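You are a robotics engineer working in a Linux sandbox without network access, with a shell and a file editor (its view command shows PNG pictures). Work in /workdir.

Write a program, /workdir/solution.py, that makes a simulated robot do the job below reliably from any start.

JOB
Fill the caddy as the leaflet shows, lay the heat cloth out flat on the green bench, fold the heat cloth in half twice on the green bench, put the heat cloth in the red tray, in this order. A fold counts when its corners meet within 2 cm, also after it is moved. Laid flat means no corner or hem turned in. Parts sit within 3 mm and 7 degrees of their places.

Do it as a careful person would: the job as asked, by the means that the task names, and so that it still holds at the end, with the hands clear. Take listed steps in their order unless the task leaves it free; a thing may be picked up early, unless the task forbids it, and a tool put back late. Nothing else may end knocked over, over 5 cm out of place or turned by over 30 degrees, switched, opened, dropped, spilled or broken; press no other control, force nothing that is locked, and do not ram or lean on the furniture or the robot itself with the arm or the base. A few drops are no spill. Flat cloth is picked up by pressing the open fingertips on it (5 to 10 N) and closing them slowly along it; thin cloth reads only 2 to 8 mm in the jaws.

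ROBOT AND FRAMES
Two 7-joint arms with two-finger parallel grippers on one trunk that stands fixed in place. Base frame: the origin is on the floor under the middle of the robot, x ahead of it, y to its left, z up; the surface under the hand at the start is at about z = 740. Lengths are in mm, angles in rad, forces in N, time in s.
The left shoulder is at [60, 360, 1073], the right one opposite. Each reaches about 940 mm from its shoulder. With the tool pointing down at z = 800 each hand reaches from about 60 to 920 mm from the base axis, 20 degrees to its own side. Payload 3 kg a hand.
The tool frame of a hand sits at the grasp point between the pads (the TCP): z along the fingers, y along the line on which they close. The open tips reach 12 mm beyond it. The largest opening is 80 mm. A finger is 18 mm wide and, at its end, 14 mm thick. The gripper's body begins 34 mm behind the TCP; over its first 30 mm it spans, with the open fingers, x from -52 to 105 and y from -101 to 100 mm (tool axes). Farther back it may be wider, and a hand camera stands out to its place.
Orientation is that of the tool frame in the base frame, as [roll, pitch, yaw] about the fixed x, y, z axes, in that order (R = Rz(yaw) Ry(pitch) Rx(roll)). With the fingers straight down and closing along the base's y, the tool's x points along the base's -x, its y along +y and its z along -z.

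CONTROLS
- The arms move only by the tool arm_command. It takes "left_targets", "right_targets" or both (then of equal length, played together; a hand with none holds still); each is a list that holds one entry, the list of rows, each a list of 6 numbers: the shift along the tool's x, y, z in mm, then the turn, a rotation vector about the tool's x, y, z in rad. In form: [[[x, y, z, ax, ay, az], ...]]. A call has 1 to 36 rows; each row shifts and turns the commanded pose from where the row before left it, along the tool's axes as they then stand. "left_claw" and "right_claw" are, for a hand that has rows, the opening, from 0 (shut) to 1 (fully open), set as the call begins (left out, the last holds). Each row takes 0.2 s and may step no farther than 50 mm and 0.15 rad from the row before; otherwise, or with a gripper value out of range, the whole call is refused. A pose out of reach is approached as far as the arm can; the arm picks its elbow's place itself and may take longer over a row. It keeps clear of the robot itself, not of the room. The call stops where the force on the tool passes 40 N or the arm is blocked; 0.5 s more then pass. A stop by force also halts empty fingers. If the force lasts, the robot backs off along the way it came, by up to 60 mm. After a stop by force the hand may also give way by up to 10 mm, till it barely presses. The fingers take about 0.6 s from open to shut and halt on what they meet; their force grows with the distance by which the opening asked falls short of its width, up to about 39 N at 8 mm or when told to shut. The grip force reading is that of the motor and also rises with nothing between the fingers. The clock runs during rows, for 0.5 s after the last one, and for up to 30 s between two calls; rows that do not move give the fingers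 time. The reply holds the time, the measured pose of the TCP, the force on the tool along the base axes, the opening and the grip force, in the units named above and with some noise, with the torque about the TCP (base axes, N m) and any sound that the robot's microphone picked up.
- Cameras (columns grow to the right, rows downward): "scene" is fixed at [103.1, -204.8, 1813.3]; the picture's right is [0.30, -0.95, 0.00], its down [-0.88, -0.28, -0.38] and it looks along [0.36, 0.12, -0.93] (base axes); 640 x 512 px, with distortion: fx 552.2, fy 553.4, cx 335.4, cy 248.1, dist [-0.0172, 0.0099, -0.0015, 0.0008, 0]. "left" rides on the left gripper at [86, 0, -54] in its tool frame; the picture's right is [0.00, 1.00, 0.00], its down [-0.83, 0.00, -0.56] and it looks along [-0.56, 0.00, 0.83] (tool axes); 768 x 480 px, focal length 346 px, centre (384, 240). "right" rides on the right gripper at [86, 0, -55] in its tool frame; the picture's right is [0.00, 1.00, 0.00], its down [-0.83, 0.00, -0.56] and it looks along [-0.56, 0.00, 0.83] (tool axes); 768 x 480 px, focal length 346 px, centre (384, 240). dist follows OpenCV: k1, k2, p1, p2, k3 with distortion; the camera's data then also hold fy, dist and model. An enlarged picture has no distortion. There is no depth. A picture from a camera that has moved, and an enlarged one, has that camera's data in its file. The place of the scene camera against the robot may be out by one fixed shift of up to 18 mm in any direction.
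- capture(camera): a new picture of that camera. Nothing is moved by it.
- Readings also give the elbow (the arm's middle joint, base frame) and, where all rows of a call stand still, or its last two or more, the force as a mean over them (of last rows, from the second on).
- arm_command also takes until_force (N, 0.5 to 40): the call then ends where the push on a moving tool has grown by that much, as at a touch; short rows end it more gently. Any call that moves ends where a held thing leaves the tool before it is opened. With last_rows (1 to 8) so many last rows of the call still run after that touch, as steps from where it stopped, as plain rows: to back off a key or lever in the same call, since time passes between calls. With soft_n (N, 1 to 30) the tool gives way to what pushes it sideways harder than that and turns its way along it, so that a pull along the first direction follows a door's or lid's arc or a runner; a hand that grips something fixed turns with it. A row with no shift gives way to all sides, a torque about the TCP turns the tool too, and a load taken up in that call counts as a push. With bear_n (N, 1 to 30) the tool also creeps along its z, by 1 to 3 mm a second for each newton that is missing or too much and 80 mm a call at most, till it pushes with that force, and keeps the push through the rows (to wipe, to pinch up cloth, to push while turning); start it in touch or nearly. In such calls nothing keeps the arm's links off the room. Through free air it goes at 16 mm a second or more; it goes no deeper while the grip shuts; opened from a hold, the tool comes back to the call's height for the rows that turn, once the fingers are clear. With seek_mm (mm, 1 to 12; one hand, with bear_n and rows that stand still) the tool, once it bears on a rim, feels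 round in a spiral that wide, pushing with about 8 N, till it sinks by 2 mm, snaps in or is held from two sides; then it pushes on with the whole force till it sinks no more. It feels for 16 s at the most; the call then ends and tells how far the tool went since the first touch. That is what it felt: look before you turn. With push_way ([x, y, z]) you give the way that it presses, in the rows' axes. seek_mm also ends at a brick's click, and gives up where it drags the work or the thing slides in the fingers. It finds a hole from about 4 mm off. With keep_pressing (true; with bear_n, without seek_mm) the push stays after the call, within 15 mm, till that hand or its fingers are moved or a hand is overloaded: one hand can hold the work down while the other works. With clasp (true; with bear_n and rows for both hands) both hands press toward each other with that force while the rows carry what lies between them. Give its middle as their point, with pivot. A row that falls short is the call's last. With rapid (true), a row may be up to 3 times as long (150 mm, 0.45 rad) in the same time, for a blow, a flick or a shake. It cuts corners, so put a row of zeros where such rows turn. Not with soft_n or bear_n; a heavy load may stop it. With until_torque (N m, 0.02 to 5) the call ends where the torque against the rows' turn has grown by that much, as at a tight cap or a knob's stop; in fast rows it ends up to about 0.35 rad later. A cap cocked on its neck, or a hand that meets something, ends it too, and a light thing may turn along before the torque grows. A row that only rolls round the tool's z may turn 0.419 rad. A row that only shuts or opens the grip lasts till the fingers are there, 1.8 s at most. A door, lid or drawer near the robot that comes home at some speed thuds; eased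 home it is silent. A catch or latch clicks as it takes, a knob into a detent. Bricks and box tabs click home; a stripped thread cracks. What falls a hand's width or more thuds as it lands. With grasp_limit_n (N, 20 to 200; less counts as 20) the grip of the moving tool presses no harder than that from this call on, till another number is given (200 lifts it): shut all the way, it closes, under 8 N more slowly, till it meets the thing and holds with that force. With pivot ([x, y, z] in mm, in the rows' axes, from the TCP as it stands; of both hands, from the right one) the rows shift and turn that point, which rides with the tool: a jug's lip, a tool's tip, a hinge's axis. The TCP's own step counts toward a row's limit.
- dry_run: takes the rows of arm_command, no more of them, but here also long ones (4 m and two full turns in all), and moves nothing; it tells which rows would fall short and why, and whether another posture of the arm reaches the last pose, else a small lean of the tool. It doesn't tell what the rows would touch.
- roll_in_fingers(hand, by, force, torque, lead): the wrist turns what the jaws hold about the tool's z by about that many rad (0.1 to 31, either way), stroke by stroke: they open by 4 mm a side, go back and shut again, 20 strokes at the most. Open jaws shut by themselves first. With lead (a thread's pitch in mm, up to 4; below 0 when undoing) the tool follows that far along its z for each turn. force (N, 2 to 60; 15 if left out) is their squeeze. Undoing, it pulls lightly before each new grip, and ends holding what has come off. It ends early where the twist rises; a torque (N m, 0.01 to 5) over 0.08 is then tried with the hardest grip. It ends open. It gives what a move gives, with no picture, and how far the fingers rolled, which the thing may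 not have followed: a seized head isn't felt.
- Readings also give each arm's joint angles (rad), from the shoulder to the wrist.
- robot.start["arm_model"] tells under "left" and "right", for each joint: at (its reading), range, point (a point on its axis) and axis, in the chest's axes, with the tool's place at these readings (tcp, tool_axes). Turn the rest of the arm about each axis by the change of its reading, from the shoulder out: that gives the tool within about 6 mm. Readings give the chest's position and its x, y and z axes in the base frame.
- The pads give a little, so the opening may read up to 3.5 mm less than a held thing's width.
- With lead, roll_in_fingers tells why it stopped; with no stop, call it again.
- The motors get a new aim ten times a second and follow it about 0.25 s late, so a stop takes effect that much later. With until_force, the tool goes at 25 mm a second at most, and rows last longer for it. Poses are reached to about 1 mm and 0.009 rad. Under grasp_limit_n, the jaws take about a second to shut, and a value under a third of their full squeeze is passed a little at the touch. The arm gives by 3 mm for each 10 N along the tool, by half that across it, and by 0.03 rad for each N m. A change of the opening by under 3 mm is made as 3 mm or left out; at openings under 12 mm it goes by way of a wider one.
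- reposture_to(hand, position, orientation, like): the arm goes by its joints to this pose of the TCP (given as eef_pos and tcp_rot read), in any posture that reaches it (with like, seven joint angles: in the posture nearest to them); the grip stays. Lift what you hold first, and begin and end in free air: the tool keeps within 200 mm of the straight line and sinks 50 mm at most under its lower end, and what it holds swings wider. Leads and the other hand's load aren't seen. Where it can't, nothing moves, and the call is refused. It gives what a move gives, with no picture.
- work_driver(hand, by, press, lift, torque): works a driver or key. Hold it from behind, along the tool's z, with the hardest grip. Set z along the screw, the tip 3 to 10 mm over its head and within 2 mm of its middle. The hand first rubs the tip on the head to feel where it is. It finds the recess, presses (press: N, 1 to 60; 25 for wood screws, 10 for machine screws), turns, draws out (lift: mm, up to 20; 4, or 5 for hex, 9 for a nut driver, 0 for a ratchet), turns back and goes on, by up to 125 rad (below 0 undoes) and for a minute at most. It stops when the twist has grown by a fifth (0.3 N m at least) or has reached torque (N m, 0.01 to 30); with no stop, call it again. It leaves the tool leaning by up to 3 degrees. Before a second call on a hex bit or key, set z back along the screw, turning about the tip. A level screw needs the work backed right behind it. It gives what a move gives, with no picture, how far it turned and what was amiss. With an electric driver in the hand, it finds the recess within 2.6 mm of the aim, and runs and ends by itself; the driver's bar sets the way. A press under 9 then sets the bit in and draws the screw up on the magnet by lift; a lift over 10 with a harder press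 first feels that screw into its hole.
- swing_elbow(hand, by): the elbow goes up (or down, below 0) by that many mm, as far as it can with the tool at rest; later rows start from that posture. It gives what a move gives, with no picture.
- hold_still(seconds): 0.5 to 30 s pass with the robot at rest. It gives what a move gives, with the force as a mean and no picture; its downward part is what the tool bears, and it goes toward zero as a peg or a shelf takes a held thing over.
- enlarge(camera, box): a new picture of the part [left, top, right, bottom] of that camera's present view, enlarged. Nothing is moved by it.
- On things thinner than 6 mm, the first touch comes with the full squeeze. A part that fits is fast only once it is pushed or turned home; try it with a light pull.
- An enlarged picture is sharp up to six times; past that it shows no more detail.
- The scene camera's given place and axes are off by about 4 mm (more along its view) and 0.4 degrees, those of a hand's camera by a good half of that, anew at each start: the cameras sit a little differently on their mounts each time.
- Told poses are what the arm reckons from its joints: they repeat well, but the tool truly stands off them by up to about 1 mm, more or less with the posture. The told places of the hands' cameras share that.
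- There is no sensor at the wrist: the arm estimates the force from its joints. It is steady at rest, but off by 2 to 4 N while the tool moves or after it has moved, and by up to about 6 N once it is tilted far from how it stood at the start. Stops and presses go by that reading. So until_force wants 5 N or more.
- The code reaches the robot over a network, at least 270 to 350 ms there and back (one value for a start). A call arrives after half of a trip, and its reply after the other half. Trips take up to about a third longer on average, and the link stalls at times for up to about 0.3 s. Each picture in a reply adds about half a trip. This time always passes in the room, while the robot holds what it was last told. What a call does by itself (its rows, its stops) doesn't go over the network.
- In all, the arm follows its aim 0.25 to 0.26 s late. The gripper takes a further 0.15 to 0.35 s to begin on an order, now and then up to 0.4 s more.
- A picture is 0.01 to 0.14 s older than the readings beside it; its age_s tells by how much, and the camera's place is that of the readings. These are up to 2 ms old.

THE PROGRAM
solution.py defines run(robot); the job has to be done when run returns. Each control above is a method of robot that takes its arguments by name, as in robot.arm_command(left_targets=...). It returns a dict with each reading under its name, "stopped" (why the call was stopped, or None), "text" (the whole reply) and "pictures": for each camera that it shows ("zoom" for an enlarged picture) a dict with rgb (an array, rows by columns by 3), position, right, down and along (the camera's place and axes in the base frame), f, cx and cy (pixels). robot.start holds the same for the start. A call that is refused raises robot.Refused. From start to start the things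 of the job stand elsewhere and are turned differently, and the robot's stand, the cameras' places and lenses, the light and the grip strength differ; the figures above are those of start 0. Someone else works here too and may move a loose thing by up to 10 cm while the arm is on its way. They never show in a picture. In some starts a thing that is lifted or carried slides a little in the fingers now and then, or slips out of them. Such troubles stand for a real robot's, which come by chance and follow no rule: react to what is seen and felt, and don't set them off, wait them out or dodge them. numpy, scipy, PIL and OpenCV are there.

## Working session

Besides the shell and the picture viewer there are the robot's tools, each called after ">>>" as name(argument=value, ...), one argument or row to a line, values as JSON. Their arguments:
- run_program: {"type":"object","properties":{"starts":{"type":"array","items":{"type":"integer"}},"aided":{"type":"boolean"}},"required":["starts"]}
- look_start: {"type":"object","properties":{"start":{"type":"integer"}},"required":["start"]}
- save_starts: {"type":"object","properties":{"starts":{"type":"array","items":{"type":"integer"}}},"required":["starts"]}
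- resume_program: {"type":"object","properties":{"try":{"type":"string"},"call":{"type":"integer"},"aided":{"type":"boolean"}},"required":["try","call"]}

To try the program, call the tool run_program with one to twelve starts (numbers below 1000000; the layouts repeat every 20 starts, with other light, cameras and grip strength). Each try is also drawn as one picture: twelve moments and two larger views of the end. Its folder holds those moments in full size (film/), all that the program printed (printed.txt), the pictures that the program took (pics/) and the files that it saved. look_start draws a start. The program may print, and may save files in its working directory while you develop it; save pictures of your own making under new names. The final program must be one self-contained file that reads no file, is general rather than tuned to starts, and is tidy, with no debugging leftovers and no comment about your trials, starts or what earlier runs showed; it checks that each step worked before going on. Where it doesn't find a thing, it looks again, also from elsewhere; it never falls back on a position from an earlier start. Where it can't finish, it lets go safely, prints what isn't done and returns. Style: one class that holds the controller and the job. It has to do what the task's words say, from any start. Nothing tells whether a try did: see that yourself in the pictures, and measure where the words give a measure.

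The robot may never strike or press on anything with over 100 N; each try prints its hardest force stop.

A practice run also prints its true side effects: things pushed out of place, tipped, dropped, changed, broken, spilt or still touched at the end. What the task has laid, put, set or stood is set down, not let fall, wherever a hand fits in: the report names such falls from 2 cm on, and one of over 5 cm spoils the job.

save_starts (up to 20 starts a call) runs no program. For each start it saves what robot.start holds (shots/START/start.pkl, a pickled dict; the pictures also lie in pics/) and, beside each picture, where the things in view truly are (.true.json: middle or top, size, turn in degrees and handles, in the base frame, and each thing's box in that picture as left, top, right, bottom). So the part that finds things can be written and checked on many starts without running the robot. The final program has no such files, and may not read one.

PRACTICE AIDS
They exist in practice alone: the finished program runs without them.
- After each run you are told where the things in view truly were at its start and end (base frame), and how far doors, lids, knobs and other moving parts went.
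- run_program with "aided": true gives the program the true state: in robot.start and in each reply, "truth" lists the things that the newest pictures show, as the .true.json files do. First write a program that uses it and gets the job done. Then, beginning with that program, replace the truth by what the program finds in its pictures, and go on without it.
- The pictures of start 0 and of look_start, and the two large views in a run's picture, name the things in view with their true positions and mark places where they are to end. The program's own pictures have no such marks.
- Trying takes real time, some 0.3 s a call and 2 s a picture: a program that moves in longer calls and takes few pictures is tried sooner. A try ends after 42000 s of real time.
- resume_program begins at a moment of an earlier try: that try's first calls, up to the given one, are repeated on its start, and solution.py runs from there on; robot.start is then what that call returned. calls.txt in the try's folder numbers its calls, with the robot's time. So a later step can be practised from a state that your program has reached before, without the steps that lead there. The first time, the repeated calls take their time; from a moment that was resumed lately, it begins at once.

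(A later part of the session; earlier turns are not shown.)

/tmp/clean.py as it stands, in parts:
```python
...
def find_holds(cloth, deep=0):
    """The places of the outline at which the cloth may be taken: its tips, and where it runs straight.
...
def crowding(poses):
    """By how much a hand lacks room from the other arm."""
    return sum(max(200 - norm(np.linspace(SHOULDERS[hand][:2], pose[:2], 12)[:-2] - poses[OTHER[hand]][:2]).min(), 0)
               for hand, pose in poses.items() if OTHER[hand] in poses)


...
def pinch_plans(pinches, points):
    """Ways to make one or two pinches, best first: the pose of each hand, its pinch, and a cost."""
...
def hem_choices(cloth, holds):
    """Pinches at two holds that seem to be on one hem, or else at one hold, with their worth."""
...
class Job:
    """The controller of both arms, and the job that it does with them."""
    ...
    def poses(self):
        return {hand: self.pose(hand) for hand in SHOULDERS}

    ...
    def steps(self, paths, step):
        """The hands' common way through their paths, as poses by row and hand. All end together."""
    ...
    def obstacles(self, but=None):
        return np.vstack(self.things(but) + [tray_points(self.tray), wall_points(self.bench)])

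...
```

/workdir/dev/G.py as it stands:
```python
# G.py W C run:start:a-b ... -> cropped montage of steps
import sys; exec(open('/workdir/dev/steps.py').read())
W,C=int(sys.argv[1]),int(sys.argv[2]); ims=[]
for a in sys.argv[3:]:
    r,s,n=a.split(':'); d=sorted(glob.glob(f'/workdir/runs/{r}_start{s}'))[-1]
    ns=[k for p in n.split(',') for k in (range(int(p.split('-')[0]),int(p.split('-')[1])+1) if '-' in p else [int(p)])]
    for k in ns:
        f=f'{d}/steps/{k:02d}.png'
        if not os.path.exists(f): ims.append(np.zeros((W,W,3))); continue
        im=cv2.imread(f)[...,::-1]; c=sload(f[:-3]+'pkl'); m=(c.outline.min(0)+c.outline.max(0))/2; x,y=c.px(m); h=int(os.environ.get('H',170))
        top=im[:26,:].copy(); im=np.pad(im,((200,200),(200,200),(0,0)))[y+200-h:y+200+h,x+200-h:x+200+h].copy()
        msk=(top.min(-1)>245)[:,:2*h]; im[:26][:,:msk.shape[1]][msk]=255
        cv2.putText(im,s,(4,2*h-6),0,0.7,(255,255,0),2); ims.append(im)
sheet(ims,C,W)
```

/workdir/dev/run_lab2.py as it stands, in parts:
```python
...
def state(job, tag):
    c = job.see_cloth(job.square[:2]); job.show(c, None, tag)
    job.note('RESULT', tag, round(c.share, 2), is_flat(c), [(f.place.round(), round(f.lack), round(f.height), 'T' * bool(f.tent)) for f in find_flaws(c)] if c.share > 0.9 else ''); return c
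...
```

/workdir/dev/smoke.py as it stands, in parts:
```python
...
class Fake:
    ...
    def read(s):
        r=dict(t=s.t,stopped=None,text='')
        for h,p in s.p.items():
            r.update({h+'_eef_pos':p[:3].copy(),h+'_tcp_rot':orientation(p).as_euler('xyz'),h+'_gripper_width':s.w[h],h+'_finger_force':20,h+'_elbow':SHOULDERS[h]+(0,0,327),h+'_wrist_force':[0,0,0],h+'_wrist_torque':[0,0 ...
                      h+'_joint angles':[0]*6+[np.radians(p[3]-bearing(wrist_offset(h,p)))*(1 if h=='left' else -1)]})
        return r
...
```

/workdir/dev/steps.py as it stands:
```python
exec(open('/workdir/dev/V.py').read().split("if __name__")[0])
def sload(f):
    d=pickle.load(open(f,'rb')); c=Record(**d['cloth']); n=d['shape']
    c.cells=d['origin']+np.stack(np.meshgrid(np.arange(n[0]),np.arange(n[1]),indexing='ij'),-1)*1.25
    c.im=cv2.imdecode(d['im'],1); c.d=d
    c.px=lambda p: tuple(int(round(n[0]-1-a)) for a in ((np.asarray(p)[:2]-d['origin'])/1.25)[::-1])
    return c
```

```bash
cd /workdir; H=190 python dev/G.py 260 7 166:481:1-4,7-9 166:482:3-9 166:487:1-7 166:490:2-8; for s in 481 482 487 490; do echo == $s; grep -E 'flaws|\] lay|taut|kinds' runs/166_start$s/log.txt | cut -c1-230; done
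```

```text
== 481
[513] flaws False [(([ 456., -111.]), 125, 49, 55, 'T', 0), (([670., -70.]), 118, 19, 25, 'T', 0), (([ 627., -227.]), 106, 23, 10, 'T', 0), (([525.,  -7.]), 103, 27, 27, 'T', 0), (([617., -27.]), 38, 19, 39, 'T', 0), (([454., -39.
[527] kinds {'right': 'corner', 'left': 'hem'}
[549] taut 209.9 [(2.7, ([ 1.5, -2.2, -2. ])), (1.9, ([ 1.2,  3.7, -0.1]))]
[549] lay 1 124 430 0 209.9 False
[601] flaws False [(([542., 141.]), 45, 12, 12, 'T', 0), (([ 543., -150.]), 42, 12, 10, 'T', 0), (([401., 144.]), 41, 23, 27, 'T', 0), (([385., 129.]), 29, 17, 19, 'T', 0), (([676.,  60.]), 18, 27, 31, 'T', 0), (([669., 102.]), 16
[616] kinds {'left': 'hem', 'right': 'corner'}
[639] taut 286.3 [(2.5, ([ 0.3, -1.1, -0.9])), (2.5, ([ 0.4,  3. , -0.8]))]
[639] lay -1 124 350 0 286.3 False
[693] flaws False [(([350.,  58.]), 59, 10, 11, 'T', 0), (([385., 122.]), 56, 10, 10, 'T', 0), (([382., 126.]), 27, 10, 10, 'T', 0), (([ 677., -131.]), 10, 12, 12, 'T', 0)]
[765] flaws False [(([344., 117.]), 40, 14, 15, 'T', 0), (([360., 135.]), 31, 15, 19, 'T', 0), (([330., 100.]), 28, 11, 14, 'T', 0), (([ 666., -130.]), 14, 9, 10, 'T', 0), (([ 402., -163.]), 15, 4, 4, '', 0), (([630., 141.]), 11, 
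[810] flaws False [(([324., 100.]), 33, 8, 7, '', 1), (([341., 160.]), 16, 13, 9, 'T', 0), (([346., 163.]), 14, 12, 10, 'T', 0), (([ 647., -122.]), 13, 11, 11, 'T', 0), (([ 342., -149.]), 13, 7, 7, '', 0), (([ 376., -149.]), 10, 4
[862] flaws False [(([ 342., -153.]), 15, 8, 7, '', 0), (([324., 100.]), 34, 2, 2, '', 1), (([ 646., -119.]), 11, 11, 10, 'T', 0), (([326., 165.]), 8, 10, 9, 'T', 0)]
[914] flaws False [(([324.,  84.]), 33, 3, 3, '', 0), (([ 342., -153.]), 15, 7, 7, '', 0), (([614., 143.]), 36, 2, 2, '', 0), (([325., 163.]), 7, 10, 9, 'T', 0)]
[958] flaws False [(([ 341., -150.]), 15, 6, 7, '', 0), (([614., 140.]), 35, 3, 2, '', 0), (([323.,  98.]), 34, 2, 2, '', 1), (([ 394., -147.]), 11, 6, 7, '', 0), (([324., 162.]), 7, 10, 9, 'T', 1), (([ 649., -121.]), 9, 8, 8, '',
[1008] flaws False [(([614., 141.]), 36, 4, 3, '', 0), (([323., 102.]), 34, 2, 3, '', 1), (([ 341., -150.]), 15, 6, 7, '', 0)]
[1027] kinds {'left': 'corner', 'right': 'corner'}
== 482
[368] flaws False [(([487.,  31.]), 152, 23, 35, 'T', 0), (([ 646., -102.]), 126, 19, 19, 'T', 0), (([644.,  98.]), 99, 47, 47, 'T', 0), (([ 546., -108.]), 101, 2, 4, '', 0), (([541., 105.]), 35, 19, 27, 'T', 0), (([ 630., -115.])
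[382] kinds {'right': 'corner', 'left': 'corner'}
[433] flaws False [(([487.,  29.]), 134, 23, 35, 'T', 0), (([ 551., -107.]), 104, 11, 10, 'T', 0), (([646.,  98.]), 100, 47, 49, 'T', 0), (([541., -96.]), 90, 9, 10, 'T', 0), (([691., -49.]), 115, 5, 4, '', 0), (([525., 104.]), 26
[446] kinds {'right': 'corner', 'left': 'corner'}
[469] taut 254.5 [(1.6, ([ 1.2, -3.4,  0.6])), (2.5, ([-0.7,  1.5,  0.3]))]
[469] lay 1 124 430 0 254.5 False
[529] flaws False [(([626., 132.]), 51, 8, 8, '', 0), (([736., 118.]), 36, 9, 17, 'T', 0), (([459., 167.]), 28, 5, 6, '', 0), (([445., 143.]), 21, 6, 19, '', 0), (([744., 106.]), 17, 13, 17, 'T', 0), (([ 736., -157.]), 5, 11, 11, 
[542] kinds {'left': 'corner', 'right': 'corner'}
[588] flaws False [(([738., 113.]), 42, 6, 17, '', 0), (([616., 132.]), 46, 5, 6, '', 0), (([448., 151.]), 28, 4, 7, '', 0), (([432., 132.]), 15, 7, 15, '', 0), (([742., 110.]), 14, 12, 17, 'T', 0), (([ 395., -125.]), 8, 12, 9, 'T
[602] kinds {'left': 'hem', 'right': 'corner'}
[624] taut 287.9 [(2.5, ([-0.8, -1.6,  0.5])), (1.9, ([ 1.3, -0.5, -0.2]))]
[624] lay -1 124 430 0 287.9 False
[679] flaws False [(([415., 133.]), 58, 8, 8, '', 0), (([433., 160.]), 33, 9, 7, 'T', 0), (([406., 120.]), 36, 4, 5, '', 0), (([ 738., -108.]), 8, 15, 12, 'T', 0), (([ 408., -161.]), 0, 9, 10, '', 0)]
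[724] flaws False [(([406., 148.]), 51, 9, 10, 'T', 1), (([387., 116.]), 39, 4, 6, '', 0), (([419., 166.]), 28, 6, 7, '', 1), (([730., -99.]), 12, 13, 11, 'T', 0)]
[776] flaws False [(([406., 147.]), 52, 9, 9, 'T', 1), (([392., 123.]), 39, 3, 5, '', 0), (([420., 168.]), 29, 6, 6, '', 1), (([ 729., -103.]), 13, 5, 5, '', 1), (([ 407., -150.]), 0, 9, 9, '', 0)]
[823] flaws False [(([404., 143.]), 51, 7, 6, '', 0), (([390., 119.]), 39, 3, 5, '', 0), (([420., 166.]), 28, 6, 6, '', 1), (([ 729., -103.]), 13, 7, 6, '', 1), (([685., 171.]), 11, 4, 4, '', 0)]
[836] kinds {'right': 'corner', 'left': 'hem'}
[858] taut 288.4 [(2.5, ([-0.2, -0.8, -2. ])), (2.4, ([ 0.6,  1.8, -0.5]))]
[858] lay 1 124 430 0 288.4 False
[914] flaws False [(([711.,  55.]), 44, 15, 14, 'T', 0), (([711., 166.]), 26, 7, 6, '', 0), (([ 737., -153.]), 0, 13, 13, '', 0)]
[963] flaws False [(([467.,  59.]), 40, 5, 5, '', 0), (([756.,  17.]), 30, 11, 11, 'T', 0), (([747., 161.]), 24, 8, 8, '', 0), (([574., 181.]), 17, 3, 3, '', 0), (([ 578., -132.]), 15, 3, 2, '', 0)]
[1009] flaws False [(([771.,  56.]), 30, 11, 11, 'T', 0), (([763., 160.]), 26, 6, 6, '', 0), (([561., 177.]), 26, 3, 3, '', 0), (([ 763., -144.]), 0, 11, 11, 'T', 0), (([ 543., -130.]), 18, 4, 3, '', 0)]
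== 487
[364] flaws False [(([ 409., -138.]), 167, 41, 41, 'T', 0), (([ 577., -139.]), 166, 6, 11, '', 0), (([495., -27.]), 111, 53, 53, 'T', 0), (([ 433., -176.]), 67, 31, 37, 'T', 0), (([430., -44.]), 22, 39, 37, 'T', 0), (([ 555., -247
[379] kinds {'left': 'hem', 'right': 'corner'}
[420] taut 262.8 [(3.4, ([ 2. , -5.3,  0.6])), (2.6, ([0.2, 4. , 0.6]))]
[420] lay -1 124 400 0 262.8 False
[479] flaws False [(([364., -94.]), 162, 23, 27, 'T', 0), (([ 551., -141.]), 150, 15, 17, 'T', 0), (([504., -27.]), 52, 6, 8, '', 0), (([ 469., -231.]), 102, 2, 2, '', 0), (([357.,   9.]), 25, 19, 21, 'T', 0), (([ 388., -305.]), 1
[493] kinds {'right': 'corner', 'left': 'hem'}
[516] taut 212.57 [(2.6, ([ 2.1, -5.7,  0.2])), (2.6, ([ 1.4,  3.4, -0.2]))]
[516] lay 1 124 430 0 212.57 False
[570] flaws False [(([407.,   7.]), 102, 10, 7, '', 0), (([ 475., -234.]), 74, 10, 8, 'T', 0), (([ 664., -112.]), 38, 15, 17, 'T', 0), (([615.,  31.]), 31, 17, 19, 'T', 0), (([ 385., -128.]), 30, 7, 15, '', 0), (([ 448., -185.]), 
[585] kinds {'left': 'corner', 'right': 'hem'}
[607] taut 273.44 [(2.6, ([ 2.6, -6.2,  0.1])), (2.6, ([0.5, 4.4, 0.4]))]
[607] lay -1 124 400 0 273.44 False
[672] flaws False [(([ 342., -271.]), 37, 11, 13, 'T', 0), (([ 375., -328.]), 31, 17, 17, 'T', 0), (([ 642., -305.]), 27, 10, 9, '', 0), (([640., -54.]), 23, 15, 13, 'T', 0), (([ 382., -337.]), 13, 17, 17, 'T', 0), (([ 637., -373.
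[686] kinds {'right': 'corner', 'left': 'hem'}
[706] taut 287.42 [(2.6, ([ 1.1, -2.7,  1.7])), (1.8, ([1.8, 0.7, 0.5]))]
[706] lay 1 124 430 0 287.42 False
[774] flaws False [(([666.,  38.]), 20, 6, 10, '', 0), (([668.,  25.]), 11, 11, 10, 'T', 0), (([ 706., -275.]), 0, 9, 10, '', 0)]
[826] flaws False [(([672.,  38.]), 22, 6, 8, '', 1), (([676.,  15.]), 13, 8, 8, '', 1), (([644.,  45.]), 13, 6, 6, '', 0), (([ 705., -277.]), 0, 9, 10, '', 0)]
[874] flaws False [(([672.,  37.]), 22, 7, 9, '', 1), (([677.,  14.]), 12, 9, 9, '', 1), (([646.,  43.]), 12, 8, 8, '', 1), (([ 706., -278.]), 0, 9, 10, '', 1)]
[924] flaws False [(([369.,  29.]), 14, 7, 7, '', 0), (([670.,  47.]), 13, 9, 10, 'T', 1), (([366.,  -4.]), 12, 6, 6, '', 0), (([ 709., -265.]), 0, 10, 11, '', 1)]
[974] flaws False [(([669.,  43.]), 21, 8, 10, '', 2), (([369.,  28.]), 13, 8, 8, '', 0), (([675.,  20.]), 12, 11, 10, 'T', 3), (([366.,  -3.]), 12, 6, 6, '', 0), (([ 710., -265.]), 0, 10, 11, '', 1)]
[989] kinds {'left': 'corner', 'right': 'hem'}
[1009] taut 286.26 [(2.3, ([ 0.3, -3.5,  1.6])), (2.6, ([1.3, 1.7, 1.2]))]
[1009] lay 1 124 430 0 286.26 True
== 490
[507] flaws False [(([410., -84.]), 137, 23, 25, 'T', 0), (([564.,  16.]), 107, 12, 21, 'T', 0), (([ 441., -123.]), 105, 35, 39, 'T', 0), (([ 607., -110.]), 126, 3, 3, '', 0), (([443.,   1.]), 37, 51, 49, 'T', 0), (([ 594., -181.]
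[520] kinds {'right': 'corner', 'left': 'hem'}
[542] taut 195.3 [(2.6, ([-0.7, -2.6,  0.7])), (2.6, ([-2.1,  2.7, -0.7]))]
[542] lay 1 124 430 0 195.3 False
[615] flaws False [(([604.,  87.]), 57, 13, 13, 'T', 0), (([592.,  96.]), 36, 12, 12, 'T', 0), (([625.,  75.]), 31, 11, 11, 'T', 0)]
[628] kinds {'left': 'corner', 'right': 'corner'}
[647] taut 287.86 [(2.2, ([-0.8, -1.5,  0.8])), (2.6, ([-0.9,  1.6, -0.9]))]
[647] lay -1 124 400 0 287.86 False
[708] flaws False [(([ 367., -294.]), 1, 11, 12, '', 0)]
[755] flaws False [(([ 366., -294.]), 1, 9, 11, '', 1)]
[767] kinds {'left': 'corner', 'right': 'corner'}
[795] taut 288.66 [(2.6, ([-1.3, -1.5,  0.2])), (2.6, ([-1.2,  1.6, -0.7]))]
[795] lay 1 124 430 0 288.66 True
[832] flaws False [(([640.,  25.]), 3, 21, 12, '', 0), (([308.,  27.]), 8, 9, 10, '', 0), (([630.,  91.]), 0, 9, 11, '', 0)]
[881] flaws True [(([ 684., -186.]), 0, 17, 17, '', 0)]
[933] flaws True [(([647.,  26.]), 0, 17, 9, '', 1), (([ 694., -235.]), 0, 14, 15, '', 0)]
[983] flaws False [(([ 695., -236.]), 0, 12, 14, '', 1)]
[996] kinds {'right': 'corner', 'left': 'corner'}
[1021] taut 288.1 [(2.9, ([-0.6,  0. ,  0.5])), (1.9, ([-0.6,  1.6, -1.3]))]
[1021] lay -1 124 400 0 288.1 True
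```

View /workdir/v/m.png

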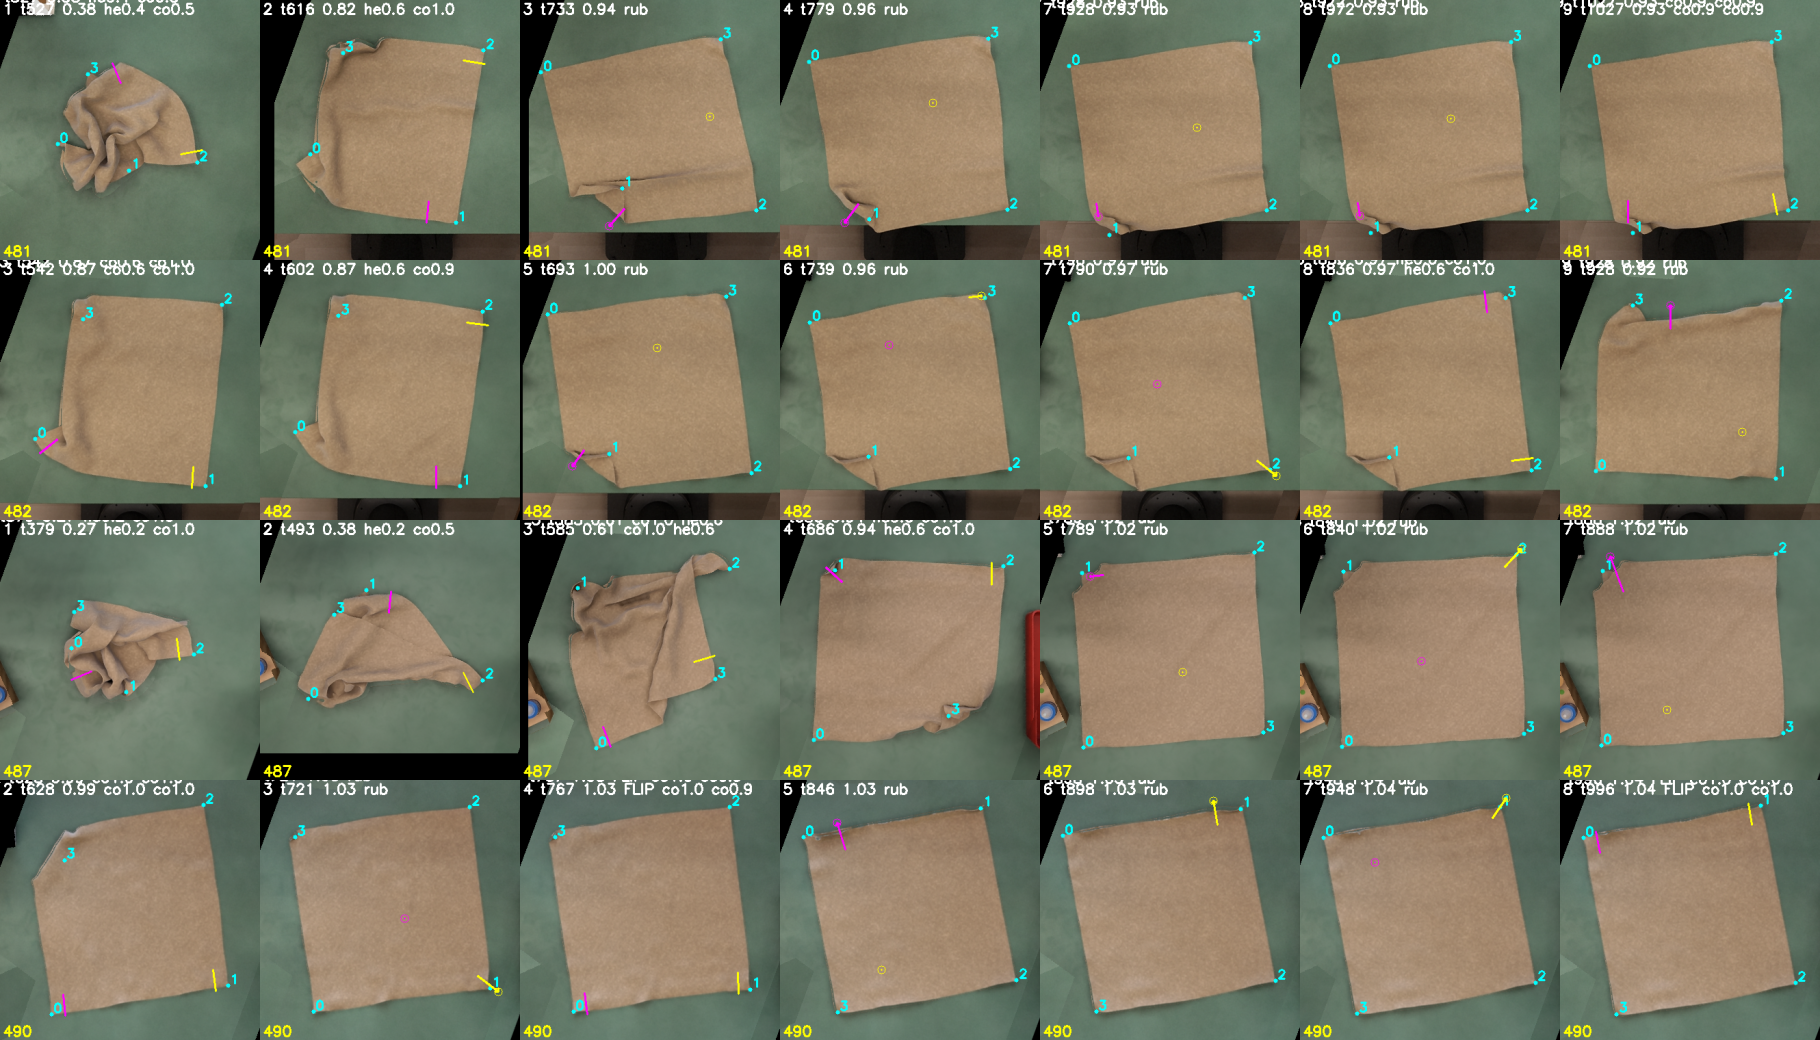

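```bash
cd /workdir && cat > dev/PC.py <<'E'
import sys,re; exec(open('/workdir/dev/steps.py').read())
class Fake:
    start={'t':0}
def jobof(c):
    j=Job.__new__(Job); vars(j).update(pickle.load(open(c.dir+'/state.pkl','rb'))); vars(j).update(c.d['known']); return j
def load(a):
    r,s,n=a.split(':'); d=sorted(glob.glob(f'/workdir/runs/{r}_start{s}'))[-1]; c=sload(f'{d}/steps/{int(n):02d}.pkl'); c.dir=d; return c
if __name__=='__main__':
  for a in sys.argv[1:]:
    c=load(a); j=jobof(c); pts=j.obstacles(); print(a,np.round(c.d['truth']['own_corners']).tolist() if c.d['truth'] else '')
    ch=sorted(hem_choices(c,find_holds(c)),key=lambda x:-x[0])
    for w,p in ch[:8]:
        pl=pinch_plans(p,pts)
        print('  ',round(w,2),[(x.kind,x.place.round().tolist()) for x in p],[(round(q.cost),round(crowding(q.poses))) for q in pl[:3]], round(pl[0].cost-70*w) if pl else None, pl and {h:v.round().tolist() for h,v in pl[0].poses.items()})
E
python dev/PC.py 166:481:2 166:482:4 166:482:8 166:487:1; grep -h " move " runs/166_start48[13]/log.txt | cut -c1-420
```

```text
[207] move (['stopped in row 6 (left hand): the held thing left the tool; the commanded pose is now the measured one'], [('left', ([ 382.,  341.,  914., -135.,    0.,   -0.]), ([ 686.,  458.,  948., -135.,    0.,   -0.]))])
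[350] move (['stopped in row 4 (left hand): the held thing left the tool; the commanded pose is now the measured one'], [('left', ([426., 174., 865., -50., -10.,   0.]), ([541., 507., 948., -49., -10.,  -0.]))])
[533] move ('ELBOW', [('left', ([ 336.,  198., 1140.]), ([ 668., -111.,  755.,  -67.,   -8.,   -2.]))])
[710] move (['left hand out of reach, approached as far as the arm can: row 1 (row 1: the arm would meet the other arm; short by 10.0 mm and 0.0 rad)'], [('left', ([365.,  44., 910., -43.,  -0.,  -0.]), ([ 366.,   45., 1120.,  -43.,   -0.,   -0.]))])
[718] move (['left hand out of reach, approached as far as the arm can: row 3 (row 3: the arm would meet the other arm; short by 15.0 mm and 0.0 rad)'], [('left', ([ 366.,   44., 1055.,  -43.,   -0.,    0.]), ([366.,  45., 880., -43.,  -0.,  -0.]))])
[663] move (['right hand out of reach, approached as far as the arm can: row 1 (row 1: the arm would meet the other arm; short by 15.0 mm and 0.0 rad)'], [('right', ([327.,  86., 906.,  -5.,   0.,   0.]), ([ 400., -399., 1080.,   20.,    0.,    0.]))])
[664] move (['right hand out of reach, approached as far as the arm can: row 1 (row 1: the arm would meet the other arm; short by 43.0 mm and 0.0 rad)'], [('right', ([327.,  86., 906.,  -5.,   0.,   0.]), ([ 327.,   86., 1120.,   -5.,    0.,    0.]))])
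[739] move (['stopped in row 11 (right hand): the held thing left the tool; the commanded pose is now the measured one'], [('right', ([ 753., -499.,  997.,   21.,   -5.,  -75.]), ([ 752., -606.,  785.,   10.,  -21.,  -26.]))])Traceback (most recent call last):
  File "/workdir/dev/PC.py", line 10, in <module>
    c=load(a); j=jobof(c); pts=j.obstacles(); print(a,np.round(c.d['truth']['own_corners']).tolist() if c.d['truth'] else '')
                 ~~~~~^^^
  File "/workdir/dev/PC.py", line 5, in jobof
    j=Job.__new__(Job); vars(j).update(pickle.load(open(c.dir+'/state.pkl','rb'))); vars(j).update(c.d['known']); return j
      ^^^
NameError: name 'Job' is not defined
```

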